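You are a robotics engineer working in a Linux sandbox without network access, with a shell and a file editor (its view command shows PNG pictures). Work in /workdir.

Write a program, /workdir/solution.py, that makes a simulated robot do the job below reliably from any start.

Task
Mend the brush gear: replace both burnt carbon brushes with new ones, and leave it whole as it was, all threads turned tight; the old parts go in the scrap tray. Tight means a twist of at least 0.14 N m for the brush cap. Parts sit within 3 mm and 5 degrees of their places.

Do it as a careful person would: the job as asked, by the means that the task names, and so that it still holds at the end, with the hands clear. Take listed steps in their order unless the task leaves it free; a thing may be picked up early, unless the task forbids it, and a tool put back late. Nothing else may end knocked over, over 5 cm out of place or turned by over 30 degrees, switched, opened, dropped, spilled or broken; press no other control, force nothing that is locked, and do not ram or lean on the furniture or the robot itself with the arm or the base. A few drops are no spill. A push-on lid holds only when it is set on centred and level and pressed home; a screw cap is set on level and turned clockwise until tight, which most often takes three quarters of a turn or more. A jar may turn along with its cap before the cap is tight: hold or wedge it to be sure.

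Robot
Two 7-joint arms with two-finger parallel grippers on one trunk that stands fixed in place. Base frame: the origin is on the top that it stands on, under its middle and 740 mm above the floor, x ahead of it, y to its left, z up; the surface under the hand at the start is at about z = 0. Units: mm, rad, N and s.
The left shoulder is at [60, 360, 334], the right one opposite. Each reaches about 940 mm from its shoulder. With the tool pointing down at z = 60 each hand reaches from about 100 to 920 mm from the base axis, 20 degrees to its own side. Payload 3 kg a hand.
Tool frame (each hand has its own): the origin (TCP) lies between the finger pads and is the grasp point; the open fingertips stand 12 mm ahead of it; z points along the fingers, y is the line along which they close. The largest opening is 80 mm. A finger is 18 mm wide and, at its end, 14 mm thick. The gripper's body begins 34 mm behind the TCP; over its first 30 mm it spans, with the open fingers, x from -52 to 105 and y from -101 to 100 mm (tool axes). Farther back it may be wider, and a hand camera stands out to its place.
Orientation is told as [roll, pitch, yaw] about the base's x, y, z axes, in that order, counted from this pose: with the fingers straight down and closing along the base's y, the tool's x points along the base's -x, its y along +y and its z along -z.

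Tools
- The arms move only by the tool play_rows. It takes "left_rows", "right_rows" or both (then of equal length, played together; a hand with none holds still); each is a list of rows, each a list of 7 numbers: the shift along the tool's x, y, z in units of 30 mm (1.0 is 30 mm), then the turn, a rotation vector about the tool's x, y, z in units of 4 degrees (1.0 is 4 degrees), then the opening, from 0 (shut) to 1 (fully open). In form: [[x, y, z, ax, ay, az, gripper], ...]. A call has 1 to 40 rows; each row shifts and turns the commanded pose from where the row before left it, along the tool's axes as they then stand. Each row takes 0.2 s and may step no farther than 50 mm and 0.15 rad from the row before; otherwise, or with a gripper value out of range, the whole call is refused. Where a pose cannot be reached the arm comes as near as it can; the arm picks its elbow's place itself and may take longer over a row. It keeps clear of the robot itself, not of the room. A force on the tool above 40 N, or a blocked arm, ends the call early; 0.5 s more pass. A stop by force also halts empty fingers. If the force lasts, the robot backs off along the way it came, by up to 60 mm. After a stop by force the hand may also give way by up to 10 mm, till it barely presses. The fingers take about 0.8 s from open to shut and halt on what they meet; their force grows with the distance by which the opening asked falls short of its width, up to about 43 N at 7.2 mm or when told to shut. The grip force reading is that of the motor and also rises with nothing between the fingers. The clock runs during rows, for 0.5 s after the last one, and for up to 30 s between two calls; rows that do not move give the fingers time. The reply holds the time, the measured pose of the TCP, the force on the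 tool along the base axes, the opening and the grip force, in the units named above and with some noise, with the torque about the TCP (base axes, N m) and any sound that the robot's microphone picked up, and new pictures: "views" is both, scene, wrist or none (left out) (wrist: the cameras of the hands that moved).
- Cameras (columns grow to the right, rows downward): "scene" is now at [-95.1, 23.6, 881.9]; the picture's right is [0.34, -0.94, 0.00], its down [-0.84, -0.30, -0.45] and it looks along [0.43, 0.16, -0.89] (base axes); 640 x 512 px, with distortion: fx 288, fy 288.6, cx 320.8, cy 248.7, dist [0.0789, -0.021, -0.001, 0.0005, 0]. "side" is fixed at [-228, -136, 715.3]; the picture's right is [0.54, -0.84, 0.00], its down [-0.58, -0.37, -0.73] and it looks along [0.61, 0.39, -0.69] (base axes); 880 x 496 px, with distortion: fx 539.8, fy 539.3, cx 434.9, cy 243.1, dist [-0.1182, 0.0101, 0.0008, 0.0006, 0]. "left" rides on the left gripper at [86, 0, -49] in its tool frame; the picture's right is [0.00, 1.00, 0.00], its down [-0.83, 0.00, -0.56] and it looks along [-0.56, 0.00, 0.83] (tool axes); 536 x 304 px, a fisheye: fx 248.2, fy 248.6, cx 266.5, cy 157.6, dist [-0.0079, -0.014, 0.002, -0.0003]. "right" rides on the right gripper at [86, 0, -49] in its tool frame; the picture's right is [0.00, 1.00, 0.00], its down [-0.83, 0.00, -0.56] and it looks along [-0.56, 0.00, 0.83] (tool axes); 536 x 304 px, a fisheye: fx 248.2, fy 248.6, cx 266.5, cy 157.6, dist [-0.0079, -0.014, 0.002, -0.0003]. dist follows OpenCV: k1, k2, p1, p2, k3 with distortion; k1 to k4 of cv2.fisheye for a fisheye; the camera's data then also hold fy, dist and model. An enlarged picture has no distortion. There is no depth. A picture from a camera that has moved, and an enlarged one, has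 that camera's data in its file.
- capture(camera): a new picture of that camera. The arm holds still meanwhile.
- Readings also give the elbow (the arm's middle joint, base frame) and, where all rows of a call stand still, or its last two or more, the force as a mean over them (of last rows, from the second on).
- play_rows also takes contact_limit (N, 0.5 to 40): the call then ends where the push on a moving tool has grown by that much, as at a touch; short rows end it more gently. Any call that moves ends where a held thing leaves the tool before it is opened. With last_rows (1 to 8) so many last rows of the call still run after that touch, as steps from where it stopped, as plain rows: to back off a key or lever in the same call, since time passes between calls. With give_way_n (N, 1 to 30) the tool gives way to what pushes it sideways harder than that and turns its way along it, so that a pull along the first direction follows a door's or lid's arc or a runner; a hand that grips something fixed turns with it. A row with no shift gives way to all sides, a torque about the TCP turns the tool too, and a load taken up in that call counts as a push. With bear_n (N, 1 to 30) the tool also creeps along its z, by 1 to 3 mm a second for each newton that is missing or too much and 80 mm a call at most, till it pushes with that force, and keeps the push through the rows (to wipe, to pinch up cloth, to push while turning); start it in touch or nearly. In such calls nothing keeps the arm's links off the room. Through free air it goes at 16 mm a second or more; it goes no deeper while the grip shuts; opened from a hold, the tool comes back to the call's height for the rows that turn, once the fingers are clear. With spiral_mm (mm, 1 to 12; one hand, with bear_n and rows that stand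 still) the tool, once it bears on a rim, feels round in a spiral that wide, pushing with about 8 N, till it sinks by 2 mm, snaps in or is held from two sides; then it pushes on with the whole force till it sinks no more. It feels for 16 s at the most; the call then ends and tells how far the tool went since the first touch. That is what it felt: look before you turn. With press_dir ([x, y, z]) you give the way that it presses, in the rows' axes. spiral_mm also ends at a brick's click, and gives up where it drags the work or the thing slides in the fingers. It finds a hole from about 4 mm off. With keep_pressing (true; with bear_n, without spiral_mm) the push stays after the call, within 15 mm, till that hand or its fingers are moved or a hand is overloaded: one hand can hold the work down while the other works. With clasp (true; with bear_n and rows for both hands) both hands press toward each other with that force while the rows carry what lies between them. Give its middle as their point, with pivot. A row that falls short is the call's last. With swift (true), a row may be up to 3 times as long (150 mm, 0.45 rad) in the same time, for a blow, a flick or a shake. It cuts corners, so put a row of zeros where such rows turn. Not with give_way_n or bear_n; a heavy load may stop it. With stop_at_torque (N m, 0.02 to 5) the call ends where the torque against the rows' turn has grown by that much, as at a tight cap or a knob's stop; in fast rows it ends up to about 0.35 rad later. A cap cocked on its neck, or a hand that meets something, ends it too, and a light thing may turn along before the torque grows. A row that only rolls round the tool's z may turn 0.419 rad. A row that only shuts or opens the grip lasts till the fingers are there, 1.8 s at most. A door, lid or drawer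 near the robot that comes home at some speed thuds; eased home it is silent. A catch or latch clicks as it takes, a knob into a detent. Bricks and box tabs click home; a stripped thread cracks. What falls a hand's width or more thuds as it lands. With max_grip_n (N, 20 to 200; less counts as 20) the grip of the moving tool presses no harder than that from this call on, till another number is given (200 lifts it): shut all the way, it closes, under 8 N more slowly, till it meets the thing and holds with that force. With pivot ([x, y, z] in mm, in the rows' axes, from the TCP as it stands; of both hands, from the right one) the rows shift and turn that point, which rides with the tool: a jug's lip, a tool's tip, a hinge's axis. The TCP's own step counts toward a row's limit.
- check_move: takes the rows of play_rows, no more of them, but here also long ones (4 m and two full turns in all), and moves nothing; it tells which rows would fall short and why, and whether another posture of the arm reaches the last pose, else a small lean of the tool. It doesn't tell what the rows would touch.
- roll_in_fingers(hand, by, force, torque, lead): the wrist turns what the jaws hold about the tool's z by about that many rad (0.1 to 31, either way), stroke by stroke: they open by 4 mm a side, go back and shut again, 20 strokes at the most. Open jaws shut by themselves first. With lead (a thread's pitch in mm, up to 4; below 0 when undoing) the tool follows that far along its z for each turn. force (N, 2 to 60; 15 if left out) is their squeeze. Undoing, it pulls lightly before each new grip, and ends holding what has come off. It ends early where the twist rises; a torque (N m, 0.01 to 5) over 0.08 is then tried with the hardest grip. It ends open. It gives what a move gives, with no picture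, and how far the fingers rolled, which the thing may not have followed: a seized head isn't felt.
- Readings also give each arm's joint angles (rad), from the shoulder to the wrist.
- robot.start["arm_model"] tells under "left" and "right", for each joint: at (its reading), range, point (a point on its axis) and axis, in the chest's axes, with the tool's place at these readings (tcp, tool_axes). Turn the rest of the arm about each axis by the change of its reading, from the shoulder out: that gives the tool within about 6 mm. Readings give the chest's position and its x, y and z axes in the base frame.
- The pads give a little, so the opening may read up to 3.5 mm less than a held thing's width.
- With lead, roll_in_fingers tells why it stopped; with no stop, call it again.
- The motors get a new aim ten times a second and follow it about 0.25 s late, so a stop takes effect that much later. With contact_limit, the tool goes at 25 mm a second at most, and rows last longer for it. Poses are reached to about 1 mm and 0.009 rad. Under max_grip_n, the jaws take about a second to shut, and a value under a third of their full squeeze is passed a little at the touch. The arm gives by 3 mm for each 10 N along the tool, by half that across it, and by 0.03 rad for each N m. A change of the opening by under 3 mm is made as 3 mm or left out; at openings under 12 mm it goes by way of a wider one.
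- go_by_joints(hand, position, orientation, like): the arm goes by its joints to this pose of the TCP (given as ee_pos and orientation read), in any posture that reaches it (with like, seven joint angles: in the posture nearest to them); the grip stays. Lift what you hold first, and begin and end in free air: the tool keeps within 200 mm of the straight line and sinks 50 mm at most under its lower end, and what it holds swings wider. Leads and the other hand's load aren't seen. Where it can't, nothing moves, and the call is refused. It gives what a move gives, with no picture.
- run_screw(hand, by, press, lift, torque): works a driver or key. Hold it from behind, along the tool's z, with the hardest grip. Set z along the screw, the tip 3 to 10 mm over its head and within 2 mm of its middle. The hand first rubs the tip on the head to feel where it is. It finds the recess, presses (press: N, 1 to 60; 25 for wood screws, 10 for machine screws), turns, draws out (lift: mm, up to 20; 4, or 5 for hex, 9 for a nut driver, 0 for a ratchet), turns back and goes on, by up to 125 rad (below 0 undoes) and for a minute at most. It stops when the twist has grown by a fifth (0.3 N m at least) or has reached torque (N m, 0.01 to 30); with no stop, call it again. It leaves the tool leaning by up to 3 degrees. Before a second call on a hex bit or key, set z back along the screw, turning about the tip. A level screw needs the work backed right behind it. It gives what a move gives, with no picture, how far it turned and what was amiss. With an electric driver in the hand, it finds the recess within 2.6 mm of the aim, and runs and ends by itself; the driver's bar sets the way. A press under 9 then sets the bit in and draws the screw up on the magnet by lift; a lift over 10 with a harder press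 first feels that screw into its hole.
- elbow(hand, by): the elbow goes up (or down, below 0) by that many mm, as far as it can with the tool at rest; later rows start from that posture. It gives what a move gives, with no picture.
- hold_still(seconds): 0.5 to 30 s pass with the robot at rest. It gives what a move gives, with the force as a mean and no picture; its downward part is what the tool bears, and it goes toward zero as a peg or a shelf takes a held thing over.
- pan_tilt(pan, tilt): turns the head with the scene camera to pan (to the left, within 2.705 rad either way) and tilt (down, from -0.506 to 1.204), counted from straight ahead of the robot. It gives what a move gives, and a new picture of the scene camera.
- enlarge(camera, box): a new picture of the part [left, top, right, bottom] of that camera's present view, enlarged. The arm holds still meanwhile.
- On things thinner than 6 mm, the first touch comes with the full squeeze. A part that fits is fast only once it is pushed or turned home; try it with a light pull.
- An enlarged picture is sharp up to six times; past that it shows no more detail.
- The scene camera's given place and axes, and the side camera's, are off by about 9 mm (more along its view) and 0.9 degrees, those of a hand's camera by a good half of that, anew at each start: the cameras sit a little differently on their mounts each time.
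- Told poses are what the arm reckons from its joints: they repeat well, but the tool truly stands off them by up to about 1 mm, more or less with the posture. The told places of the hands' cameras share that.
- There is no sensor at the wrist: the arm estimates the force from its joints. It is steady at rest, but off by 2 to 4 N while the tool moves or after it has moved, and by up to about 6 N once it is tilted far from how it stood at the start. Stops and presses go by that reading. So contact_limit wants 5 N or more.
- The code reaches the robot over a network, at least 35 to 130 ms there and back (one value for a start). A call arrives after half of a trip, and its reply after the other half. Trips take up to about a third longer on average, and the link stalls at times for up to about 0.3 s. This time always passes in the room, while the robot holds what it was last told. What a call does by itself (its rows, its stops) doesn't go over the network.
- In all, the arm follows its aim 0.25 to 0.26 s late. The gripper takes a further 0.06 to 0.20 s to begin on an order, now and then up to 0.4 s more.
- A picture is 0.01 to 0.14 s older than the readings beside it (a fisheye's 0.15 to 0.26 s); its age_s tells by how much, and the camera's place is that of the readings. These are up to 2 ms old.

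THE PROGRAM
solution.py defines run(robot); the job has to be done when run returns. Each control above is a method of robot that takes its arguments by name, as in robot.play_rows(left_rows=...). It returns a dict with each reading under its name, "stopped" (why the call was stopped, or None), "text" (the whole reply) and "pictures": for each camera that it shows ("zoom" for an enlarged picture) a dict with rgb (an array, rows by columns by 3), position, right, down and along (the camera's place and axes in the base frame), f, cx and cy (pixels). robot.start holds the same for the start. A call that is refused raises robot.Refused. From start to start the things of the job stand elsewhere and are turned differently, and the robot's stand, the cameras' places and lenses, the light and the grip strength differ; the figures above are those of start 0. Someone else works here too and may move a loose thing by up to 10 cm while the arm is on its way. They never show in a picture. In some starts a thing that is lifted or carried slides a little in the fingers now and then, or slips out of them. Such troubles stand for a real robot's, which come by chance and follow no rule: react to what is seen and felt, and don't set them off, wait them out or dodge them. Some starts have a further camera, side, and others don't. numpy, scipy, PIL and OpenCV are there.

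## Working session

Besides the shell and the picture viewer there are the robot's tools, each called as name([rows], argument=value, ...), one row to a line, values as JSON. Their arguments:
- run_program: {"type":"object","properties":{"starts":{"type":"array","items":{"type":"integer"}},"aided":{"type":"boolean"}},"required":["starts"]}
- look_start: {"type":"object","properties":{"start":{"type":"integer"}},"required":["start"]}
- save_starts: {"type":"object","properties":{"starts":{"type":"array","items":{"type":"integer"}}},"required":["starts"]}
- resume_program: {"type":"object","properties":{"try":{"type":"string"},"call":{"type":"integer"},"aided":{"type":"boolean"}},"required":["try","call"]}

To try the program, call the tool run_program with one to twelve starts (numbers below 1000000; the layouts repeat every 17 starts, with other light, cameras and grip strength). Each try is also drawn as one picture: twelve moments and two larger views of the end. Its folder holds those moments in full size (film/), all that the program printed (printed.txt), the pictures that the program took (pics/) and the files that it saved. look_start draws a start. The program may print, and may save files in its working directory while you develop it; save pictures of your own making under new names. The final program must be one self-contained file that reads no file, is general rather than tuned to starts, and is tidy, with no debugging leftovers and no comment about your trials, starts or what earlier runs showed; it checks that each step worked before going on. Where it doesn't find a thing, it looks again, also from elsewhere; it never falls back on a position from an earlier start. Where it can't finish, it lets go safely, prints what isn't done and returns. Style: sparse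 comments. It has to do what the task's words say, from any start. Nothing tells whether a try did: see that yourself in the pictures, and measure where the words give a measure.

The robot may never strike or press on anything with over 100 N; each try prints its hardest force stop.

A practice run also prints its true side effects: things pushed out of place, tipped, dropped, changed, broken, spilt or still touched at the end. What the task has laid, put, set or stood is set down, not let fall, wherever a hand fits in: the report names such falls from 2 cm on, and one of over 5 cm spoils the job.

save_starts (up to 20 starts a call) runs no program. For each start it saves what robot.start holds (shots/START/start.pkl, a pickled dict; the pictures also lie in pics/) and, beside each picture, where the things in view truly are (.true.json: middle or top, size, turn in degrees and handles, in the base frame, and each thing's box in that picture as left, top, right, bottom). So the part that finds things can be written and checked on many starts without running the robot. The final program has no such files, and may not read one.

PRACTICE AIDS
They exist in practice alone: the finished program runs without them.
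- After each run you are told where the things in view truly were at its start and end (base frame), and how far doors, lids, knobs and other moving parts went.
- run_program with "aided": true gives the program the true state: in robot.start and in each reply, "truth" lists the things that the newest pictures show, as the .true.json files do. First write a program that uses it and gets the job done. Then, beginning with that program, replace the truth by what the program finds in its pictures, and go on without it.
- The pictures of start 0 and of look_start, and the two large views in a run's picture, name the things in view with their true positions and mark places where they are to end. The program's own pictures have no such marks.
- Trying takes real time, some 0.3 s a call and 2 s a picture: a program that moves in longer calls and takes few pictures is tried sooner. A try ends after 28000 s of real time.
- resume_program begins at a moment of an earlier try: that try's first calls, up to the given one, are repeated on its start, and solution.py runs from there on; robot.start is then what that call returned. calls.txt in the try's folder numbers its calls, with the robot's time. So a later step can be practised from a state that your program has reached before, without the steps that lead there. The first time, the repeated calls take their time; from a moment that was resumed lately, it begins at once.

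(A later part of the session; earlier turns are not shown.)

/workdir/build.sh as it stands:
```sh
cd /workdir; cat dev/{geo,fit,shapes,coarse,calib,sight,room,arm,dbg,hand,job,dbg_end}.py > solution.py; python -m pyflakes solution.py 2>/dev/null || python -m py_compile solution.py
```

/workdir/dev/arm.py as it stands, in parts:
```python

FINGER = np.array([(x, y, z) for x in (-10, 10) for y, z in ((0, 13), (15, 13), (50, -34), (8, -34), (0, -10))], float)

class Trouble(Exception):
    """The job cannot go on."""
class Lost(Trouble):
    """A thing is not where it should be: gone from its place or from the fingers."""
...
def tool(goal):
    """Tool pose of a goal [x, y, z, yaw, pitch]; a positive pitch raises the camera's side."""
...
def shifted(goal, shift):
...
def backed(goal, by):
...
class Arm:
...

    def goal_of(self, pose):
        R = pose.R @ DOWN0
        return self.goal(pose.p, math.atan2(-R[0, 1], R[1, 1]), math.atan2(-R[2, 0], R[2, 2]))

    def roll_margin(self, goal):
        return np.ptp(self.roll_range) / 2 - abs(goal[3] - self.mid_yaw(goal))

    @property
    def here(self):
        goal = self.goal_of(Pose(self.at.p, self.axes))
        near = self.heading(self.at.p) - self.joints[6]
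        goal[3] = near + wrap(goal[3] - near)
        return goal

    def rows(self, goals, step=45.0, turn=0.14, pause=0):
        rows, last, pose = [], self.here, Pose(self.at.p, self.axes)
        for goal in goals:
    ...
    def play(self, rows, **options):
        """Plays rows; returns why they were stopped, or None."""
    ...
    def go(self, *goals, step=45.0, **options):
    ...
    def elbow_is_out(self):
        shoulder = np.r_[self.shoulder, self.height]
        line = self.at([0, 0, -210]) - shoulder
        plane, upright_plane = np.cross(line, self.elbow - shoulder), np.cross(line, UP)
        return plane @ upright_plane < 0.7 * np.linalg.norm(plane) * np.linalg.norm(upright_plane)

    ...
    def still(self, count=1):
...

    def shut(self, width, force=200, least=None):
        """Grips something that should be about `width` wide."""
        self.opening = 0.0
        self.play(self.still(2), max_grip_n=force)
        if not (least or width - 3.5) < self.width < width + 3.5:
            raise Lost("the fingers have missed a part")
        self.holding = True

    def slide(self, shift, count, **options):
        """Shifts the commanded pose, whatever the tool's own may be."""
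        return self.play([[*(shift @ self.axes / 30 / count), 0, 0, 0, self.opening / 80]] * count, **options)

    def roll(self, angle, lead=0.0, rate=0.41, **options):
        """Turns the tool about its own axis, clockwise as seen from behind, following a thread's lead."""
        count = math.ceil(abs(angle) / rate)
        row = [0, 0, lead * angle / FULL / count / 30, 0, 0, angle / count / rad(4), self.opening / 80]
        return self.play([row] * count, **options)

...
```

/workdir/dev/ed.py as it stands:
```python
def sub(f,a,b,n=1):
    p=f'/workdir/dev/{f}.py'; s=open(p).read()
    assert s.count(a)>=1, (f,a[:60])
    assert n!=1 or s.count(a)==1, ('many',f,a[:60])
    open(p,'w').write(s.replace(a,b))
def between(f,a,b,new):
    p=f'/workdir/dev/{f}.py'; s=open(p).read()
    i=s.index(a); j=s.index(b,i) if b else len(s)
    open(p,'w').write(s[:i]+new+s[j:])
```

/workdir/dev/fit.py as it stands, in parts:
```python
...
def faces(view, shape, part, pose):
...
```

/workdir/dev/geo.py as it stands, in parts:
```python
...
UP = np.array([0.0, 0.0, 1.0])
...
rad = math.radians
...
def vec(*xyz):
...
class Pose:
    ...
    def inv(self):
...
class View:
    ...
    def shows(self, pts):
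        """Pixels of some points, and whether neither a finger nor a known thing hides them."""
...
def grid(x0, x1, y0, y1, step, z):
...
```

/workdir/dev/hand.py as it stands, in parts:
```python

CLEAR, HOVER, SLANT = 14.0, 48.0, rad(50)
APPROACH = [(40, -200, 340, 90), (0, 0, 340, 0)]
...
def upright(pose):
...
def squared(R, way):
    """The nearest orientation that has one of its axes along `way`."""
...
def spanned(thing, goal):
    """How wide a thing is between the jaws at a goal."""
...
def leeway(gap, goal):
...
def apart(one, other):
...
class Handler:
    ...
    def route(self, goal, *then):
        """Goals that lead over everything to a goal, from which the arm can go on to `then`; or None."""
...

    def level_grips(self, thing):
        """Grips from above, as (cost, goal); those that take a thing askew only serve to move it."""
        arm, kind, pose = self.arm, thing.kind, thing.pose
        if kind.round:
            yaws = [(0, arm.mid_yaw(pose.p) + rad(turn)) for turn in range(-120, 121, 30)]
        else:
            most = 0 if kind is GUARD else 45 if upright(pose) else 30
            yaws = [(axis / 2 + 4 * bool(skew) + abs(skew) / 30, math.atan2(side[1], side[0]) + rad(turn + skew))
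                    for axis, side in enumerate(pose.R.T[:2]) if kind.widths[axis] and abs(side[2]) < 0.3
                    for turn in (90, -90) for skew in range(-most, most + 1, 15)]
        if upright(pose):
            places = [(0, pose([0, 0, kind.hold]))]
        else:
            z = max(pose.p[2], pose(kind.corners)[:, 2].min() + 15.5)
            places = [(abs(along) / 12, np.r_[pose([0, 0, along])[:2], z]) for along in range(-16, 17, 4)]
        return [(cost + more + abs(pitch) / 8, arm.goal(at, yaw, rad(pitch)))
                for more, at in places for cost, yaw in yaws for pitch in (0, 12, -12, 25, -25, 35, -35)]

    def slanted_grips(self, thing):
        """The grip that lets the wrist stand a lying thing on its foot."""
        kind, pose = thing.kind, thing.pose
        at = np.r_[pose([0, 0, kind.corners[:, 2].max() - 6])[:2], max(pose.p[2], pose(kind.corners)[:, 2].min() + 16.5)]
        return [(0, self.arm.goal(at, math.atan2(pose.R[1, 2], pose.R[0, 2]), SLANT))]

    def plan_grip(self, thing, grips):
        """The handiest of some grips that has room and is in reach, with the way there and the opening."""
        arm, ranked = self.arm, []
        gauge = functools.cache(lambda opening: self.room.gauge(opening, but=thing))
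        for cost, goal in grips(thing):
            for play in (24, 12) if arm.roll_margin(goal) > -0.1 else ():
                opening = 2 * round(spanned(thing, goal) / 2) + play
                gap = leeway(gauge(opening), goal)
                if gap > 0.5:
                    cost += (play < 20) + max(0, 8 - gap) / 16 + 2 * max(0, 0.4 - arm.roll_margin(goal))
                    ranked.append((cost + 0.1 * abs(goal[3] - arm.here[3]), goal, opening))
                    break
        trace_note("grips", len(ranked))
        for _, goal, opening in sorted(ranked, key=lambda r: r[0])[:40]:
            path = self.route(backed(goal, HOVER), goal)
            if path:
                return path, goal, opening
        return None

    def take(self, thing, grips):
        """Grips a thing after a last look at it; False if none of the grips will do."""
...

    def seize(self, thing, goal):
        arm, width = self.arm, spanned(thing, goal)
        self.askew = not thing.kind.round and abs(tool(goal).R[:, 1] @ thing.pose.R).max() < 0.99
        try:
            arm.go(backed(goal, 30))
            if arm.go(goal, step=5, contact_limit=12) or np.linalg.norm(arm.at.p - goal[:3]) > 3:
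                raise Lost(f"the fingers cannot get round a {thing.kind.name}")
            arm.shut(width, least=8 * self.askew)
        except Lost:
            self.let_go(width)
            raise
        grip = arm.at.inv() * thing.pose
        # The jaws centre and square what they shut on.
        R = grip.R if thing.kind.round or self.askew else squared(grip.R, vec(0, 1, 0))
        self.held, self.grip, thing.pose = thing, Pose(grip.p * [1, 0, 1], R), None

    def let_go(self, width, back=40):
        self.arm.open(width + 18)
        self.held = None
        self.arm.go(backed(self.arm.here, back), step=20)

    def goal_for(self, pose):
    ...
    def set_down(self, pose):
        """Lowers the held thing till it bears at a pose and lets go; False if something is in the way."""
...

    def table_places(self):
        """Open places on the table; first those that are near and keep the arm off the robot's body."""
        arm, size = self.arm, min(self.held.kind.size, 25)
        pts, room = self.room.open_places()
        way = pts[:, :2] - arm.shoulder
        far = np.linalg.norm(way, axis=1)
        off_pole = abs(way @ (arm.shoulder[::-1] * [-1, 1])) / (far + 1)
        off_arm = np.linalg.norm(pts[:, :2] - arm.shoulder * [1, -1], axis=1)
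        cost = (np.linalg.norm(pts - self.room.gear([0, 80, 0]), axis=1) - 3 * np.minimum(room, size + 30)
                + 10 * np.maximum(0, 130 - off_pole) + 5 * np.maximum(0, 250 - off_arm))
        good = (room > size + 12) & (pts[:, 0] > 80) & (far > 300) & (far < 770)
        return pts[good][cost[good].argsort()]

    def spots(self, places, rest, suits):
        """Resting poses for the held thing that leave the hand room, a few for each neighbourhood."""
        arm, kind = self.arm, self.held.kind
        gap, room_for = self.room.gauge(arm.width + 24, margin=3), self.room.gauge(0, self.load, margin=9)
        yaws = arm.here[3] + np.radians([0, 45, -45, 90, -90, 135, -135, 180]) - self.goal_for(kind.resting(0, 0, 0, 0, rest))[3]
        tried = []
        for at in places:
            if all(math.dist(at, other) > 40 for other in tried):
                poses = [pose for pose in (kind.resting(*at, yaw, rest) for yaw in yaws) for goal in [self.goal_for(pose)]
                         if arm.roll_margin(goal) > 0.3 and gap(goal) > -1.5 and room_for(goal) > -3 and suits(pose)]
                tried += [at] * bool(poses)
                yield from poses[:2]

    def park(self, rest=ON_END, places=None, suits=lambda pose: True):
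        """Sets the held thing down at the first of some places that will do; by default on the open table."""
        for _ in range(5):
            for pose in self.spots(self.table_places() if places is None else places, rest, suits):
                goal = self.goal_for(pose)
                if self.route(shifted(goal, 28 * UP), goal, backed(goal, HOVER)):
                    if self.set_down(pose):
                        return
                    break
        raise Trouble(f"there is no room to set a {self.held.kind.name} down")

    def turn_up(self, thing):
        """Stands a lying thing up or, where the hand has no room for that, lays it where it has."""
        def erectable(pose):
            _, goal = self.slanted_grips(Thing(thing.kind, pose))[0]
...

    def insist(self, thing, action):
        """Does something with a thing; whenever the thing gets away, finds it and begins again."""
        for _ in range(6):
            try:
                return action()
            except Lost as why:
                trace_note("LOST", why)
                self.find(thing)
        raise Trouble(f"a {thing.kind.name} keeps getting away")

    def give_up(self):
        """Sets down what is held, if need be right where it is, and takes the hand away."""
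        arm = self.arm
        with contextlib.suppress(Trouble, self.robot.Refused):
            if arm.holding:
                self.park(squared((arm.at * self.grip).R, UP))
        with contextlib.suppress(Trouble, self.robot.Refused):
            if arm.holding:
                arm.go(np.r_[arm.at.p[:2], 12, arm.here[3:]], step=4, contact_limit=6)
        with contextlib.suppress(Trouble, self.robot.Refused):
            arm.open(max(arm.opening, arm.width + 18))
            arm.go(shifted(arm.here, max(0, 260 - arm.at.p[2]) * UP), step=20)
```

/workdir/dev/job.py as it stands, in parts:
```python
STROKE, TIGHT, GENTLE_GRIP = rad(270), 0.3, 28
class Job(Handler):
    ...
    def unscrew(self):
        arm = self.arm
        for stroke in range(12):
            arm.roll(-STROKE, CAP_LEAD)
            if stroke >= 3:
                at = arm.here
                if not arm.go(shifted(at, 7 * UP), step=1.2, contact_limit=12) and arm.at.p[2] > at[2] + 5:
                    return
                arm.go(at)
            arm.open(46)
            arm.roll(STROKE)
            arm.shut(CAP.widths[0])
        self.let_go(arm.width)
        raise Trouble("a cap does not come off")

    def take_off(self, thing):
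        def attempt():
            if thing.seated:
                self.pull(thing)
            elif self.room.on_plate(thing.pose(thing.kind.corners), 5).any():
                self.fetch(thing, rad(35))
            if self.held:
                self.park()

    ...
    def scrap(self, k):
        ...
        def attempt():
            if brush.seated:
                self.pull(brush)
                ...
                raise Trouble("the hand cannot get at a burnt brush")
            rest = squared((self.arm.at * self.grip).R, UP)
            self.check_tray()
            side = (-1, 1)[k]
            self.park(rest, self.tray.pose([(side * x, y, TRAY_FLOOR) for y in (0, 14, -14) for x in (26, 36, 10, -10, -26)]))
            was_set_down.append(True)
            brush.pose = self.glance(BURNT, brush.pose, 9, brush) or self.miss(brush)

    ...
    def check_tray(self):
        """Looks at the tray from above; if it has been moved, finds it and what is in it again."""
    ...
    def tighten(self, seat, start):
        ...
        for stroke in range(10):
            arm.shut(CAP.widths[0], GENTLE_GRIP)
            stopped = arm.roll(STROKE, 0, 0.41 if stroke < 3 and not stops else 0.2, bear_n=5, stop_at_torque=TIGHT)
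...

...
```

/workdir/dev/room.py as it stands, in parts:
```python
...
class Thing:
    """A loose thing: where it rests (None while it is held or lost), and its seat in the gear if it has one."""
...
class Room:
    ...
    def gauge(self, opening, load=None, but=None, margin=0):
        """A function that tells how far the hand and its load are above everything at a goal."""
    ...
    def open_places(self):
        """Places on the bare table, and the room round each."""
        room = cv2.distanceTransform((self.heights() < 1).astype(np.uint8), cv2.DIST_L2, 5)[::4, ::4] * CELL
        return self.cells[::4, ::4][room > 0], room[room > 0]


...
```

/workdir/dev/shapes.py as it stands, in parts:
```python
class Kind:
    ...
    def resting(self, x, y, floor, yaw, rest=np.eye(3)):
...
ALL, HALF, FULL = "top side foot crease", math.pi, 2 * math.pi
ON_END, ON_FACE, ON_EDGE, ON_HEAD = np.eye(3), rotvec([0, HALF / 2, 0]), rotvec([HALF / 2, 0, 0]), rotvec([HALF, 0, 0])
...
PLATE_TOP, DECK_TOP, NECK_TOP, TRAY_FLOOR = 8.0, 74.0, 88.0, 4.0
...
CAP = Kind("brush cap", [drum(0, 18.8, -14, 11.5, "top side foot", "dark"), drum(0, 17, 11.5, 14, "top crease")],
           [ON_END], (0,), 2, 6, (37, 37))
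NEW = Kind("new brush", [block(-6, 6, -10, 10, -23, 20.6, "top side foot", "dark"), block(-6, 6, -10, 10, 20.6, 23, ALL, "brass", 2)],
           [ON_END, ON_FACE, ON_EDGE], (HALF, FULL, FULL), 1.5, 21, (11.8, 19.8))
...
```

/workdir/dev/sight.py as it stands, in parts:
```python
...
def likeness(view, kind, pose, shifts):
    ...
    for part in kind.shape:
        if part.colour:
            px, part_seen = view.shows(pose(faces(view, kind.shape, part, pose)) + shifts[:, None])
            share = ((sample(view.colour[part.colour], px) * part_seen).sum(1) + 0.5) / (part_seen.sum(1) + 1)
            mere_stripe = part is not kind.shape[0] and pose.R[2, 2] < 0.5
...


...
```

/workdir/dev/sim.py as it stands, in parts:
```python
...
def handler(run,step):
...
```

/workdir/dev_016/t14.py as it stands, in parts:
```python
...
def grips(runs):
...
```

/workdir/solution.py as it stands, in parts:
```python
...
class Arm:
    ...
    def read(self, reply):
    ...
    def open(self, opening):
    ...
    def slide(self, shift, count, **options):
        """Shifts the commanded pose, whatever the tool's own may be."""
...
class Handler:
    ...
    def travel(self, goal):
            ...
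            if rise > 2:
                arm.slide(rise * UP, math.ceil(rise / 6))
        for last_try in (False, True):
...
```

View /workdir/tmp/m.png

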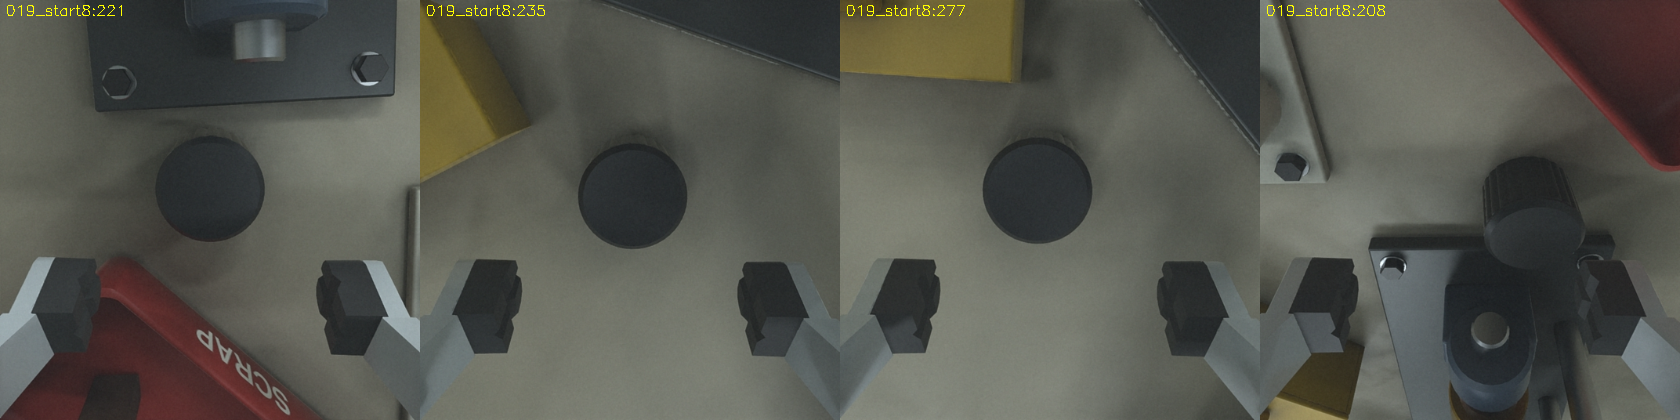

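```bash
cd /workdir/dev && python - <<'E'
from ed import *
sub('sight','''        if part.colour:
            px, part_seen = view.shows(pose(faces(view, kind.shape, part, pose)) + shifts[:, None])
''','''        skin = faces(view, kind.shape, part, pose) if part.colour else ()
        if len(skin):
            px, part_seen = view.shows(pose(skin) + shifts[:, None])
''')
between('arm','    def shut(self','    def slide','''    def shut(self, narrowest, widest, force=200):
        self.opening = 0.0
        self.play(self.still(2), max_grip_n=force)
        if not narrowest - 3.5 < self.width < widest + 3.5:
            raise Lost("the fingers have missed a part")
        self.holding = True

''')
between('arm','    def slide','    def roll(','')
sub('arm','''    @property
    def here(self):''','''    def strain(self, goal):
        """By about how many mm a goal takes the wrist too far out, or too near the robot's pole or an arm's foot."""
        wrist = tool(goal)(WRIST)
        way = wrist[:2] - self.shoulder
        far = math.hypot(*way)
        off_pole = way @ (self.shoulder[::-1] * [1, -1]) / far * np.sign(self.shoulder[1])
        return max(0, 140 - off_pole, 240 - math.dist(wrist[:2], self.shoulder * [1, -1]), 330 - far,
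                   math.hypot(far, wrist[2] - self.height) - 770, 50 - 100 * self.roll_margin(goal))

    @property
    def here(self):''')
sub('arm','line = self.at([0, 0, -210]) - shoulder','line = self.at(WRIST) - shoulder')
sub('arm','''FINGER = np''','''WRIST = vec(0, 0, -210)
FINGER = np''')
sub('job','arm.shut(CAP.widths[0])','arm.shut(*CAP.widths)')
sub('job','arm.shut(CAP.widths[0], GENTLE_GRIP)','arm.shut(*CAP.widths, GENTLE_GRIP)')
sub('hand','CLEAR, HOVER, SLANT = 14.0, 48.0, rad(50)','CLEAR, HOVER = 14.0, 48.0')
sub('hand','def level_grips(self, thing):','def level_grips(self, thing, dearest=math.inf):')
sub('hand','''        return [(cost + more + abs(pitch) / 8, arm.goal(at, yaw, rad(pitch)))
                for more, at in places for cost, yaw in yaws for pitch in (0, 12, -12, 25, -25, 35, -35)]
''','''        return [(total, arm.goal(at, yaw, rad(pitch)))
                for more, at in places for cost, yaw in yaws for pitch in (0, 12, -12, 25, -25, 35, -35)
                if (total := cost + more + abs(pitch) / 8) < dearest]

    def square_grips(self, thing):
        return self.level_grips(thing, 1)
''')
sub('hand','The grip that lets the wrist stand','The grips that let the wrist stand')
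sub('hand','''        return [(0, self.arm.goal(at, math.atan2(pose.R[1, 2], pose.R[0, 2]), SLANT))]''',
'''        top = math.atan2(pose.R[1, 2], pose.R[0, 2])
        return [(0, self.arm.goal(at, top, rad(50))), (0, self.arm.goal(at, top + HALF, rad(-28)))]''')
sub('hand',"max(0, 8 - gap) / 16 + 2 * max(0, 0.4 - arm.roll_margin(goal))","max(0, 8 - gap) / 16 + arm.strain(goal) / 40")
between('hand','    def seize','    def let_go','''    def seize(self, thing, goal):
        arm, kind, width = self.arm, thing.kind, spanned(thing, goal)
        try:
            arm.go(backed(goal, 30))
            if arm.go(goal, step=5, contact_limit=12) or np.linalg.norm(arm.at.p - goal[:3]) > 3:
                raise Lost(f"the fingers cannot get round a {kind.name}")
            arm.shut(min(filter(None, kind.widths)), width)
        except Lost:
            self.let_go(width)
            raise
        grip = arm.at.inv() * thing.pose
        # The jaws centre and square what they shut on, unless it jams on its corners.
        self.askew = not kind.round and not -3.5 < arm.width - kind.widths[abs(grip.R[1, :2]).argmax()] < 1
        R = grip.R if kind.round or self.askew else squared(grip.R, vec(0, 1, 0))
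        self.held, self.grip, thing.pose = thing, Pose(grip.p * [1, 0, 1], R), None

''')
between('hand','    def table_places','    def insist','''    def table_places(self):
        """Open places on the table, as (cost, place); those near the gear with room round them cost least."""
        size = min(self.held.kind.size, 25)
        pts, room = self.room.open_places()
        cost = np.linalg.norm(pts - self.room.gear([0, 80, 0]), axis=1) - 3 * np.minimum(room, size + 30)
        good = (room > size + 12) & (pts[:, 0] > 80) & (cost < 350)
        return list(zip(cost[good], pts[good]))

    def spots(self, places, rest, next_grips):
        """Resting poses for the held thing, the handiest first, with room to let go and for one of the next grips."""
        arm, kind, here = self.arm, self.held.kind, self.arm.here
        gap, room_for = self.room.gauge(arm.width + 24, margin=3), self.room.gauge(0, self.load, margin=9)
        next_gap = self.room.gauge(max(filter(None, kind.widths)) + 24, margin=6)
        yaws = here[3] + np.radians(np.arange(0, 360, 30)) - self.goal_for(kind.resting(0, 0, 0, 0, rest))[3]
        options = [(cost + 10 * arm.strain(goal) + 8 * abs(goal[3] - here[3]), pose, goal) for cost, at in places
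                   for pose in (kind.resting(*at, yaw, rest) for yaw in yaws) for goal in [self.goal_for(pose)]]
        for _, pose, goal in sorted(options, key=lambda option: option[0]):
            if arm.roll_margin(goal) > 0.1 and gap(goal) > -1.5 and room_for(goal) > -3:
                if next_grips is None or any(arm.strain(grip) < 20 and leeway(next_gap, grip) > 1.5
                                             for _, grip in next_grips(Thing(kind, pose))):
                    yield pose, goal

    def park(self, next_grips, rest=ON_END, places=None):
        """Sets the held thing down at the best of some places that will do; by default on the open table."""
        tried = []
        for _ in range(5):
            for pose, goal in self.spots(places or self.table_places(), rest, next_grips):
                if len(tried) < 30 and all(apart(goal, other) > 20 for other in tried):
                    tried.append(goal)
                    if self.route(shifted(goal, 28 * UP), goal, backed(goal, HOVER)):
                        if self.set_down(pose):
                            return
                        break
        raise Trouble(f"there is no room to set a {self.held.kind.name} down")

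    def as_held(self):
        """The way of resting that is nearest to how the held thing hangs."""
        return squared((self.arm.at * self.grip).R, UP)

    def turn_up(self, thing):
        """Stands a lying thing up or, where the hand has no room for that, lays it where it has."""
        if self.take(thing, self.slanted_grips):
            self.park(self.square_grips)
        elif self.take(thing, self.level_grips):
            self.park(self.slanted_grips, self.as_held())
        else:
            return False
        return True

    def fetch(self, thing, lean=0.0):
        """Takes a thing upright in a hand that leans by `lean` at most, setting it down in between if need be."""
        for _ in range(6):
            if not (self.take(thing, self.level_grips) if upright(thing.pose) else self.turn_up(thing)):
                raise Trouble(f"the hand cannot get at a {thing.kind.name}")
            if self.held:
                if not self.askew and abs(self.arm.here[4]) < lean + 0.05:
                    return
                self.park(self.square_grips)
        raise Trouble(f"a {thing.kind.name} cannot be taken squarely")

''')
sub('hand','self.park(squared((arm.at * self.grip).R, UP))','self.park(None, self.as_held())')
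sub('job','self.park()','self.park(self.square_grips)',3)
sub('job','''            rest = squared((self.arm.at * self.grip).R, UP)
            self.check_tray()
            side = (-1, 1)[k]
            self.park(rest, self.tray.pose([(side * x, y, TRAY_FLOOR) for y in (0, 14, -14) for x in (26, 36, 10, -10, -26)]))
''','''            self.check_tray()
            best = vec((-26, 26)[k], 0, TRAY_FLOOR)
            places = grid(-39, 40, -14, 15, 13, TRAY_FLOOR).reshape(-1, 3) + [0, 1, 0]
            self.park(None, self.as_held(), [(3 * math.dist(at, best), self.tray.pose(at)) for at in places])
''')
sub('job','grid(-39, 40, -14, 15, 13, TRAY_FLOOR).reshape(-1, 3) + [0, 1, 0]','grid(-39, 40, -13, 14, 13, TRAY_FLOOR).reshape(-1, 3)')
sub('room','[::4, ::4]','[::6, ::6]',2)
E
cd .. && bash build.sh; cat > dev/t28.py <<'E'
from sim import *
h=handler('/workdir/runs/018_start12','taking off the guard')
print(h.arm.strain(vec(300,200,50,2,0)),h.arm.strain(vec(100,150,50,2,0)))
for s in (12,):
  t=[t for t in h.room.things if t.kind is NEW and t.pose.p[2]<10][0]
  lying=t.pose
  for name,goal,rest,nxt in (('lay',h.level_grips(t)[0][1],None,h.slanted_grips),('up50',h.slanted_grips(t)[0][1],ON_END,h.square_grips),('up28',h.slanted_grips(t)[1][1],ON_END,h.square_grips)):
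    t.pose=lying; h.arm.at=tool(goal); h.arm.axes=h.arm.at.R; h.arm.width=19.3; h.grip=h.arm.at.inv()*t.pose; h.held=t; t.pose=None
    t0=time.time(); pl=h.table_places(); g=h.spots(pl,h.as_held() if rest is None else rest,nxt)
    print(name,len(pl))
    for _ in range(3):
        pose,goal=next(g); print('  ',pose.p,np.degrees(goal[3:]),h.arm.strain(goal),[(np.degrees(q[3:]).round().tolist(),round(h.arm.strain(q))) for _,q in nxt(Thing(NEW,pose))],round(time.time()-t0,1))
    t.pose=lying
E
python dev/t28.py
```

```text
0 52.03484901653958
lay 494
   [142. 148.   6.] [183.65  -0.  ] 31.48578636259576 [([34.0, 50.0], 0), ([214.0, -28.0], 8)] 0.7
   [142. 166.   6.] [183.65  -0.  ] 33.1259846222993 [([34.0, 50.0], 0), ([214.0, -28.0], 19)] 0.7
   [196. 202.   6.] [33.65 -0.  ] 37.22801032084547 [([244.0, 50.0], 30), ([64.0, -28.0], 16)] 0.7
up50 494
   [250. 220.  23.] [243.65 -40.  ] 0 [([-26.0, 0.0], 14), ([154.0, 0.0], 4), ([64.0, 0.0], 4), ([244.0, 0.0], 4)] 0.7
   [196. 184.  23.] [243.65 -40.  ] 34.31212253887469 [([-26.0, 0.0], 21), ([154.0, 0.0], 18), ([64.0, 0.0], 18), ([244.0, 0.0], 18)] 0.9
   [178. 166.  23.] [243.65 -40.  ] 46.666805737017285 [([-26.0, 0.0], 23), ([154.0, 0.0], 13), ([64.0, 0.0], 13), ([244.0, 0.0], 13)] 0.9
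up28 494
   [178. 166.  23.] [63.65 62.  ] 34.22771823711747 [([-26.0, 0.0], 23), ([154.0, 0.0], 13), ([64.0, 0.0], 13), ([244.0, 0.0], 13)] 0.7
   [160. 148.  23.] [63.65 62.  ] 49.538225113369805 [([-26.0, 0.0], 26), ([154.0, 0.0], 12), ([64.0, 0.0], 12), ([244.0, 0.0], 12)] 0.8
   [142. 112.  23.] [63.65 62.  ] 56.18316526129183 [([-26.0, 0.0], 28), ([154.0, 0.0], 19), ([64.0, 0.0], 19), ([244.0, 0.0], 19)] 0.8
```

run_program(starts=[12,14,16,8,29,31], aided=true)

```text
start 12: the program ran to its end; ended at 67 s after 38 calls; force stops 0; side effects: br new1 is still touched; picture: runs/021_start12/film.png
truly, at the start (base frame, mm): new carbon brush middle [296.0, 248.0, 23.0], turned 165.0 degrees; new carbon brush middle [406.0, 158.0, 6.0], turned 85.0 degrees; brush guard middle [290.0, 64.0, 104.0], turned -135.0 degrees; scrap top [484.0, 214.0, 4.0], turned -146.0 degrees; leaflet middle [561.0, -9.0, 133.0], turned -127.0 degrees; yellow coil middle [523.0, 460.0, 12.0], turned -116.0 degrees; blue coil middle [590.0, 392.0, 12.0], turned -139.0 degrees; blue coil middle [590.0, 534.0, 12.0], turned -150.0 degrees; red coil middle [654.0, 463.0, 12.0], turned -155.0 degrees; hand nut middle [633.0, 315.0, 8.0], turned -135.0 degrees; scrap tray middle [484.0, 214.0, 15.0], turned -146.0 degrees; connection board middle [721.0, 368.0, 9.0], turned -135.0 degrees
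truly, at the end (base frame, mm): new carbon brush middle [296.0, 248.0, 23.0], turned 165.0 degrees; new carbon brush middle [405.0, 159.0, 6.0], turned 154.0 degrees; brush guard middle [290.0, 64.0, 104.0], turned -135.0 degrees; scrap top [484.0, 214.0, 4.0], turned -146.0 degrees; scrap tray middle [484.0, 214.0, 15.0], turned -146.0 degrees; leaflet middle [561.0, -9.0, 133.0], turned -127.0 degrees; hand nut middle [633.0, 315.0, 8.0], turned -135.0 degrees; blue coil middle [590.0, 392.0, 12.0], turned -139.0 degrees; yellow coil middle [523.0, 460.0, 12.0], turned -116.0 degrees; connection board middle [721.0, 368.0, 9.0], turned -135.0 degrees; red coil middle [654.0, 463.0, 12.0], turned -155.0 degrees; blue coil middle [590.0, 534.0, 12.0], turned -150.0 degrees
AttributeError: 'Arm' object has no attribute 'slide'. Did you mean: 'side'?

start 14: the program ran to its end; ended at 54 s after 35 calls; force stops 0; side effects: br new0 is still touched; picture: runs/021_start14/film.png
truly, at the start (base frame, mm): new carbon brush middle [399.0, 200.0, 6.0], turned -172.0 degrees; new carbon brush middle [164.0, 131.0, 23.0], turned 95.0 degrees; brush guard middle [290.0, 64.0, 104.0], turned -135.0 degrees; scrap top [495.0, 240.0, 4.0], turned -128.0 degrees; leaflet middle [612.0, 7.0, 133.0], turned -143.0 degrees; yellow coil middle [523.0, 460.0, 12.0], turned -116.0 degrees; blue coil middle [590.0, 392.0, 12.0], turned -139.0 degrees; blue coil middle [590.0, 534.0, 12.0], turned -150.0 degrees; red coil middle [654.0, 463.0, 12.0], turned -155.0 degrees; scrap tray middle [495.0, 240.0, 15.0], turned -128.0 degrees; hand nut middle [633.0, 315.0, 8.0], turned -135.0 degrees
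truly, at the end (base frame, mm): new carbon brush middle [398.0, 201.0, 6.0], turned 135.0 degrees; new carbon brush middle [164.0, 131.0, 23.0], turned 95.0 degrees; brush guard middle [290.0, 64.0, 104.0], turned -135.0 degrees; scrap top [495.0, 240.0, 4.0], turned -128.0 degrees; scrap tray middle [495.0, 240.0, 15.0], turned -128.0 degrees; hand nut middle [633.0, 315.0, 8.0], turned -135.0 degrees; blue coil middle [590.0, 392.0, 12.0], turned -139.0 degrees; leaflet middle [612.0, 7.0, 133.0], turned -143.0 degrees; yellow coil middle [523.0, 460.0, 12.0], turned -116.0 degrees; connection board middle [721.0, 368.0, 9.0], turned -135.0 degrees; red coil middle [654.0, 463.0, 12.0], turned -155.0 degrees; blue coil middle [590.0, 534.0, 12.0], turned -150.0 degrees
AttributeError: 'Arm' object has no attribute 'slide'. Did you mean: 'side'?

start 16: the program ran to its end; ended at 53 s after 35 calls; force stops 0; side effects: br guard is still touched; picture: runs/021_start16/film.png
truly, at the start (base frame, mm): new carbon brush middle [154.0, 131.0, 23.0], turned -133.0 degrees; new carbon brush middle [326.0, -24.0, 23.0], turned 0.0 degrees; brush guard middle [290.0, 64.0, 104.0], turned -135.0 degrees; scrap top [487.0, 162.0, 4.0], turned -129.0 degrees; leaflet middle [539.0, -44.0, 133.0], turned -135.0 degrees; yellow coil middle [523.0, 460.0, 12.0], turned -116.0 degrees; blue coil middle [590.0, 392.0, 12.0], turned -139.0 degrees; hand nut middle [633.0, 315.0, 8.0], turned -135.0 degrees; blue coil middle [590.0, 534.0, 12.0], turned -150.0 degrees; red coil middle [654.0, 463.0, 12.0], turned -155.0 degrees; scrap tray middle [487.0, 162.0, 15.0], turned -129.0 degrees; connection board middle [721.0, 368.0, 9.0], turned -135.0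 degrees
truly, at the end (base frame, mm): new carbon brush middle [154.0, 131.0, 23.0], turned -133.0 degrees; new carbon brush middle [326.0, -24.0, 23.0], turned 0.0 degrees; brush guard middle [290.0, 64.0, 104.0], turned -135.0 degrees; scrap top [487.0, 162.0, 4.0], turned -129.0 degrees; scrap tray middle [487.0, 162.0, 15.0], turned -129.0 degrees; leaflet middle [539.0, -44.0, 133.0], turned -135.0 degrees; hand nut middle [633.0, 315.0, 8.0], turned -135.0 degrees
AttributeError: 'Arm' object has no attribute 'slide'. Did you mean: 'side'?

start 8: the program ran to its end; ended at 53 s after 35 calls; force stops 0; side effects: br guard is still touched; picture: runs/021_start8/film.png
truly, at the start (base frame, mm): new carbon brush middle [394.0, 89.0, 31.0], turned 41.0 degrees; new carbon brush middle [156.0, 149.0, 23.0], turned 9.0 degrees; brush guard middle [290.0, 64.0, 104.0], turned -135.0 degrees; scrap top [503.0, 215.0, 4.0], turned -91.0 degrees; leaflet middle [559.0, -50.0, 133.0], turned -136.0 degrees; yellow coil middle [523.0, 460.0, 12.0], turned -116.0 degrees; blue coil middle [590.0, 392.0, 12.0], turned -139.0 degrees; scrap tray middle [503.0, 215.0, 15.0], turned -91.0 degrees; hand nut middle [633.0, 315.0, 8.0], turned -135.0 degrees; blue coil middle [590.0, 534.0, 12.0], turned -150.0 degrees; red coil middle [654.0, 463.0, 12.0], turned -155.0 degrees
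truly, at the end (base frame, mm): new carbon brush middle [394.0, 89.0, 31.0], turned 41.0 degrees; new carbon brush middle [156.0, 149.0, 23.0], turned 9.0 degrees; brush guard middle [290.0, 64.0, 104.0], turned -135.0 degrees; scrap top [503.0, 215.0, 4.0], turned -91.0 degrees; scrap tray middle [503.0, 215.0, 15.0], turned -91.0 degrees; leaflet middle [559.0, -50.0, 133.0], turned -136.0 degrees; hand nut middle [633.0, 315.0, 8.0], turned -135.0 degrees
AttributeError: 'Arm' object has no attribute 'slide'. Did you mean: 'side'?

start 29: the program ran to its end; ended at 66 s after 38 calls; force stops 0; side effects: br new1 is still touched; picture: runs/021_start29/film.png
truly, at the start (base frame, mm): new carbon brush middle [296.0, 248.0, 23.0], turned 165.0 degrees; new carbon brush middle [406.0, 158.0, 6.0], turned 85.0 degrees; brush guard middle [290.0, 64.0, 104.0], turned -135.0 degrees; scrap top [484.0, 214.0, 4.0], turned -146.0 degrees; blue coil middle [590.0, 392.0, 12.0], turned -139.0 degrees; yellow coil middle [523.0, 460.0, 12.0], turned -116.0 degrees; leaflet middle [561.0, -9.0, 133.0], turned -127.0 degrees; red coil middle [654.0, 463.0, 12.0], turned -155.0 degrees; hand nut middle [633.0, 315.0, 8.0], turned -135.0 degrees; blue coil middle [590.0, 534.0, 12.0], turned -150.0 degrees; connection board middle [721.0, 368.0, 9.0], turned -135.0 degrees; scrap tray middle [484.0, 214.0, 15.0], turned -146.0 degrees
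truly, at the end (base frame, mm): new carbon brush middle [296.0, 248.0, 23.0], turned 165.0 degrees; new carbon brush middle [407.0, 157.0, 6.0], turned 164.0 degrees; brush guard middle [290.0, 64.0, 104.0], turned -135.0 degrees; scrap top [484.0, 214.0, 4.0], turned -146.0 degrees; scrap tray middle [484.0, 214.0, 15.0], turned -146.0 degrees; leaflet middle [561.0, -9.0, 133.0], turned -127.0 degrees; hand nut middle [633.0, 315.0, 8.0], turned -135.0 degrees; blue coil middle [590.0, 392.0, 12.0], turned -139.0 degrees; yellow coil middle [523.0, 460.0, 12.0], turned -116.0 degrees; connection board middle [721.0, 368.0, 9.0], turned -135.0 degrees; red coil middle [654.0, 463.0, 12.0], turned -155.0 degrees; blue coil middle [590.0, 534.0, 12.0], turned -150.0 degrees
AttributeError: 'Arm' object has no attribute 'slide'. Did you mean: 'side'?

start 31: the program ran to its end; ended at 54 s after 35 calls; force stops 0; side effects: br new0 is still touched; picture: runs/021_start31/film.png
truly, at the start (base frame, mm): new carbon brush middle [399.0, 200.0, 6.0], turned -172.0 degrees; new carbon brush middle [164.0, 131.0, 23.0], turned 95.0 degrees; brush guard middle [290.0, 64.0, 104.0], turned -135.0 degrees; scrap top [495.0, 240.0, 4.0], turned -128.0 degrees; leaflet middle [612.0, 7.0, 133.0], turned -143.0 degrees; yellow coil middle [523.0, 460.0, 12.0], turned -116.0 degrees; blue coil middle [590.0, 392.0, 12.0], turned -139.0 degrees; blue coil middle [590.0, 534.0, 12.0], turned -150.0 degrees; red coil middle [654.0, 463.0, 12.0], turned -155.0 degrees; hand nut middle [633.0, 315.0, 8.0], turned -135.0 degrees; scrap tray middle [495.0, 240.0, 15.0], turned -128.0 degrees; connection board middle [721.0, 368.0, 9.0], turned -135.0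 degrees
truly, at the end (base frame, mm): new carbon brush middle [397.0, 201.0, 6.0], turned 40.0 degrees; new carbon brush middle [164.0, 131.0, 23.0], turned 95.0 degrees; brush guard middle [290.0, 64.0, 104.0], turned -135.0 degrees; scrap top [495.0, 240.0, 4.0], turned -128.0 degrees; scrap tray middle [495.0, 240.0, 15.0], turned -128.0 degrees; hand nut middle [633.0, 315.0, 8.0], turned -135.0 degrees; blue coil middle [590.0, 392.0, 12.0], turned -139.0 degrees; leaflet middle [612.0, 7.0, 133.0], turned -143.0 degrees; yellow coil middle [523.0, 460.0, 12.0], turned -116.0 degrees; connection board middle [721.0, 368.0, 9.0], turned -135.0 degrees; red coil middle [654.0, 463.0, 12.0], turned -155.0 degrees; blue coil middle [590.0, 534.0, 12.0], turned -150.0 degrees
AttributeError: 'Arm' object has no attribute 'slide'. Did you mean: 'side'?
```

```bash
cd /workdir/dev && python - <<'E'
from ed import *
sub('hand','arm.slide(rise * UP, math.ceil(rise / 6))','arm.go(shifted(arm.here, rise * UP), step=6)')
E
cat > lint.py <<'E'
import ast,re,sys,builtins
src=open('/workdir/solution.py').read(); t=ast.parse(src)
defined={n.name for n in ast.walk(t) if isinstance(n,(ast.FunctionDef,ast.ClassDef))}|{n.attr for n in ast.walk(t) if isinstance(n,ast.Attribute) and isinstance(n.ctx,ast.Store)}
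for n in ast.walk(t):
    if isinstance(n,ast.Attribute) and isinstance(n.ctx,ast.Load):
        base=n.value.id if isinstance(n.value,ast.Name) else n.value.attr if isinstance(n.value,ast.Attribute) else ''
        if base in('self','arm','room','kind','thing','view','job','pose') and n.attr not in defined and n.attr!='robot': print('attr?',n.lineno,base,n.attr)
names={n.id for n in ast.walk(t) if isinstance(n,ast.Name) and isinstance(n.ctx,ast.Store)}|{a.arg for n in ast.walk(t) if isinstance(n,ast.arguments) for a in n.args+[x for x in (n.vararg,n.kwarg) if x]+n.kwonlyargs}|defined|set(dir(builtins))
names|={(a.asname or a.name) for n in ast.walk(t) if isinstance(n,(ast.Import,ast.ImportFrom)) for a in n.names}|{n.name for n in ast.walk(t) if isinstance(n,ast.ExceptHandler)}
for n in ast.walk(t):
    if isinstance(n,ast.Name) and n.id not in names: print('name?',n.lineno,n.id)
used={n.id for n in ast.walk(t) if isinstance(n,ast.Name) and isinstance(n.ctx,ast.Load)}|{n.attr for n in ast.walk(t) if isinstance(n,ast.Attribute) and isinstance(n.ctx,ast.Load)}
top={x.id for n in t.body if isinstance(n,ast.Assign) for x in ast.walk(n) if isinstance(x,ast.Name) and isinstance(x.ctx,ast.Store)}
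print('unused:',[d for d in defined|top if d not in used and not d.startswith('__')])
E
cd ..; echo 'python dev/lint.py' >> build.sh; bash build.sh
```

```text
unused: ['VERBOSE', 'TRUTH', 'ON_HEAD']
```

run_program(starts=[12,14,16,8], aided=true)

```text
start 12: the program ran to its end; ended at 88 s after 49 calls; force stops 1, the hardest at 40 N; side effects: none; picture: runs/022_start12/film.png
truly, at the start (base frame, mm): new carbon brush middle [296.0, 248.0, 23.0], turned 165.0 degrees; new carbon brush middle [406.0, 158.0, 6.0], turned 85.0 degrees; brush guard middle [290.0, 64.0, 104.0], turned -135.0 degrees; scrap top [484.0, 214.0, 4.0], turned -146.0 degrees; leaflet middle [561.0, -9.0, 133.0], turned -127.0 degrees; yellow coil middle [523.0, 460.0, 12.0], turned -116.0 degrees; blue coil middle [590.0, 392.0, 12.0], turned -139.0 degrees; blue coil middle [590.0, 534.0, 12.0], turned -150.0 degrees; red coil middle [654.0, 463.0, 12.0], turned -155.0 degrees; hand nut middle [633.0, 315.0, 8.0], turned -135.0 degrees; scrap tray middle [484.0, 214.0, 15.0], turned -146.0 degrees; connection board middle [721.0, 368.0, 9.0], turned -135.0 degrees
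truly, at the end (base frame, mm): new carbon brush middle [296.0, 248.0, 23.0], turned 165.0 degrees; new carbon brush middle [141.0, 185.0, 6.0], turned -41.0 degrees; brush guard middle [291.0, 63.0, 104.0], turned -134.0 degrees; scrap top [484.0, 214.0, 4.0], turned -146.0 degrees; scrap tray middle [484.0, 214.0, 15.0], turned -146.0 degrees
Stopped: the arm cannot get to where it is needed. Not done: standing the new brushes up, taking off the guard, unscrewing cap 1, unscrewing cap 2, scrapping burnt brush 1, scrapping burnt brush 2, fitting new brush 1, fitting new brush 2, screwing on cap 1, screwing on cap 2, putting the guard back, taking the hand away.

start 14: the program ran to its end; ended at 464 s after 264 calls; force stops 1, the hardest at 43 N; side effects: none; picture: runs/022_start14/film.png
truly, at the start (base frame, mm): new carbon brush middle [399.0, 200.0, 6.0], turned -172.0 degrees; new carbon brush middle [164.0, 131.0, 23.0], turned 95.0 degrees; brush guard middle [290.0, 64.0, 104.0], turned -135.0 degrees; scrap top [495.0, 240.0, 4.0], turned -128.0 degrees; leaflet middle [612.0, 7.0, 133.0], turned -143.0 degrees; yellow coil middle [523.0, 460.0, 12.0], turned -116.0 degrees; blue coil middle [590.0, 392.0, 12.0], turned -139.0 degrees; blue coil middle [590.0, 534.0, 12.0], turned -150.0 degrees; red coil middle [654.0, 463.0, 12.0], turned -155.0 degrees; scrap tray middle [495.0, 240.0, 15.0], turned -128.0 degrees; hand nut middle [633.0, 315.0, 8.0], turned -135.0 degrees
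truly, at the end (base frame, mm): new carbon brush middle [287.0, 310.0, 23.0], turned -123.0 degrees; new carbon brush middle [164.0, 131.0, 23.0], turned 95.0 degrees; brush cap middle [448.0, 130.0, 14.0], turned -164.0 degrees; brush cap middle [315.0, 88.0, 100.0], turned 116.0 degrees; brush guard middle [252.0, 203.0, 30.0], turned -105.0 degrees; burnt carbon brush middle [265.0, 39.0, 81.0], turned -135.0 degrees; scrap top [495.0, 241.0, 4.0], turned -128.0 degrees; scrap tray middle [495.0, 241.0, 15.0], turned -128.0 degrees; hand nut middle [633.0, 315.0, 8.0], turned -135.0 degrees; blue coil middle [590.0, 392.0, 12.0], turned -139.0 degrees; yellow coil middle [523.0, 460.0, 12.0], turned -116.0 degrees; red coil middle [654.0, 463.0, 12.0], turned -155.0 degrees; connection board middle [721.0, 368.0, 9.0], turned -135.0 degrees; leaflet middle [612.0, 7.0, 133.0], turned -143.0 degrees; blue coil middle [590.0, 534.0, 12.0], turned -150.0 degrees
LOST a part has slipped from the fingers
lost new brush [336.1 266.2  54.4] yaw-27.0 z[-98.  20.  -1.] 61.0
found new brush [309.6 236.9   6. ] yaw159.1 z[-93.  36.   0.] 86.8
LOST a new brush is not in its place
lost new brush [309.6 236.9   6. ] yaw159.1 z[-93.  36.   0.] 93.5
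found new brush [309.5 235.    6. ] yaw159.0 z[-93.  36.   0.] 111.5
LOST a new brush is not in its place
lost new brush [309.5 235.    6. ] yaw159.0 z[-93.  36.   0.] 122.8
found new brush [309.5 235.    6. ] yaw158.3 z[-93.  37.   0.] 138.5
LOST a part has slipped from the fingers
lost new brush [286.3 292.8  50.8] yaw1.7 z[-45. -89.  -0.] 160.7
found new brush [288.7 293.8   6. ] yaw-123.8 z[-56. -83.   0.] 186.9
LOST the fingers cannot get round a burnt brush
lost burnt brush [313.5  87.6  81. ] yaw45.1 z[  0.   0. 100.] 363.5
Stopped: a burnt brush cannot be found. Not done: scrapping burnt brush 1, scrapping burnt brush 2, fitting new brush 1, fitting new brush 2, screwing on cap 1, screwing on cap 2, putting the guard back, taking the hand away.

start 16: the program ran to its end; ended at 479 s after 294 calls; force stops 0; side effects: none; picture: runs/022_start16/film.png
truly, at the start (base frame, mm): new carbon brush middle [154.0, 131.0, 23.0], turned -133.0 degrees; new carbon brush middle [326.0, -24.0, 23.0], turned 0.0 degrees; brush guard middle [290.0, 64.0, 104.0], turned -135.0 degrees; scrap top [487.0, 162.0, 4.0], turned -129.0 degrees; leaflet middle [539.0, -44.0, 133.0], turned -135.0 degrees; yellow coil middle [523.0, 460.0, 12.0], turned -116.0 degrees; blue coil middle [590.0, 392.0, 12.0], turned -139.0 degrees; hand nut middle [633.0, 315.0, 8.0], turned -135.0 degrees; blue coil middle [590.0, 534.0, 12.0], turned -150.0 degrees; red coil middle [654.0, 463.0, 12.0], turned -155.0 degrees; scrap tray middle [487.0, 162.0, 15.0], turned -129.0 degrees; connection board middle [721.0, 368.0, 9.0], turned -135.0 degrees
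truly, at the end (base frame, mm): new carbon brush middle [265.0, 39.0, 81.0], turned -135.0 degrees; new carbon brush middle [315.0, 88.0, 81.0], turned 45.0 degrees; brush guard middle [290.0, 64.0, 104.0], turned -135.0 degrees; burnt carbon brush middle [472.0, 141.0, 27.0], turned -135.0 degrees; burnt carbon brush middle [504.0, 181.0, 27.0], turned -135.0 degrees; scrap top [487.0, 163.0, 4.0], turned -129.0 degrees; leaflet middle [539.0, -44.0, 133.0], turned -135.0 degrees; scrap tray middle [487.0, 163.0, 15.0], turned -129.0 degrees
LOST the fingers cannot get round a new brush
lost new brush [324.9 -24.9  23. ] yaw0.4 z[  0.   0. 100.] 232.2
found new brush [324.8 -24.5  23. ] yaw-0.3 z[  0.   0. 100.] 245.7
end 478.6

start 8: the program ran to its end; ended at 427 s after 303 calls; force stops 0; side effects: none; picture: runs/022_start8/film.png
truly, at the start (base frame, mm): new carbon brush middle [394.0, 89.0, 31.0], turned 41.0 degrees; new carbon brush middle [156.0, 149.0, 23.0], turned 9.0 degrees; brush guard middle [290.0, 64.0, 104.0], turned -135.0 degrees; scrap top [503.0, 215.0, 4.0], turned -91.0 degrees; leaflet middle [559.0, -50.0, 133.0], turned -136.0 degrees; yellow coil middle [523.0, 460.0, 12.0], turned -116.0 degrees; blue coil middle [590.0, 392.0, 12.0], turned -139.0 degrees; scrap tray middle [503.0, 215.0, 15.0], turned -91.0 degrees; hand nut middle [633.0, 315.0, 8.0], turned -135.0 degrees; blue coil middle [590.0, 534.0, 12.0], turned -150.0 degrees; red coil middle [654.0, 463.0, 12.0], turned -155.0 degrees
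truly, at the end (base frame, mm): new carbon brush middle [315.0, 89.0, 81.0], turned -135.0 degrees; new carbon brush middle [265.0, 39.0, 81.0], turned 45.0 degrees; brush cap middle [280.0, 159.0, 20.0], turned -18.0 degrees; brush cap middle [411.0, 202.0, 14.0], turned -164.0 degrees; brush guard middle [249.0, 204.0, 30.0], turned -106.0 degrees; burnt carbon brush middle [505.0, 191.0, 27.0], turned -135.0 degrees; burnt carbon brush middle [505.0, 243.0, 27.0], turned -135.0 degrees; scrap top [503.0, 216.0, 4.0], turned -91.0 degrees; scrap tray middle [503.0, 216.0, 15.0], turned -91.0 degrees; leaflet middle [559.0, -50.0, 133.0], turned -136.0 degrees
LOST the fingers cannot get round a brush cap
lost brush cap [264.8  39.7  94. ] yaw45.1 z[  0.   0. 100.] 133.9
found brush cap [264.8  39.7  94. ] yaw45.1 z[  0.   0. 100.] 148.8
LOST a brush cap is not in its place
lost brush cap [304. 328.  14.] yaw-44.9 z[  0.   0. 100.] 305.7
found brush cap [281.5 165.   14. ] yaw-1.6 z[  0.   0. 100.] 424.1
Stopped: the hand cannot get at a brush cap. Not done: screwing on cap 1, screwing on cap 2, putting the guard back, taking the hand away.
```

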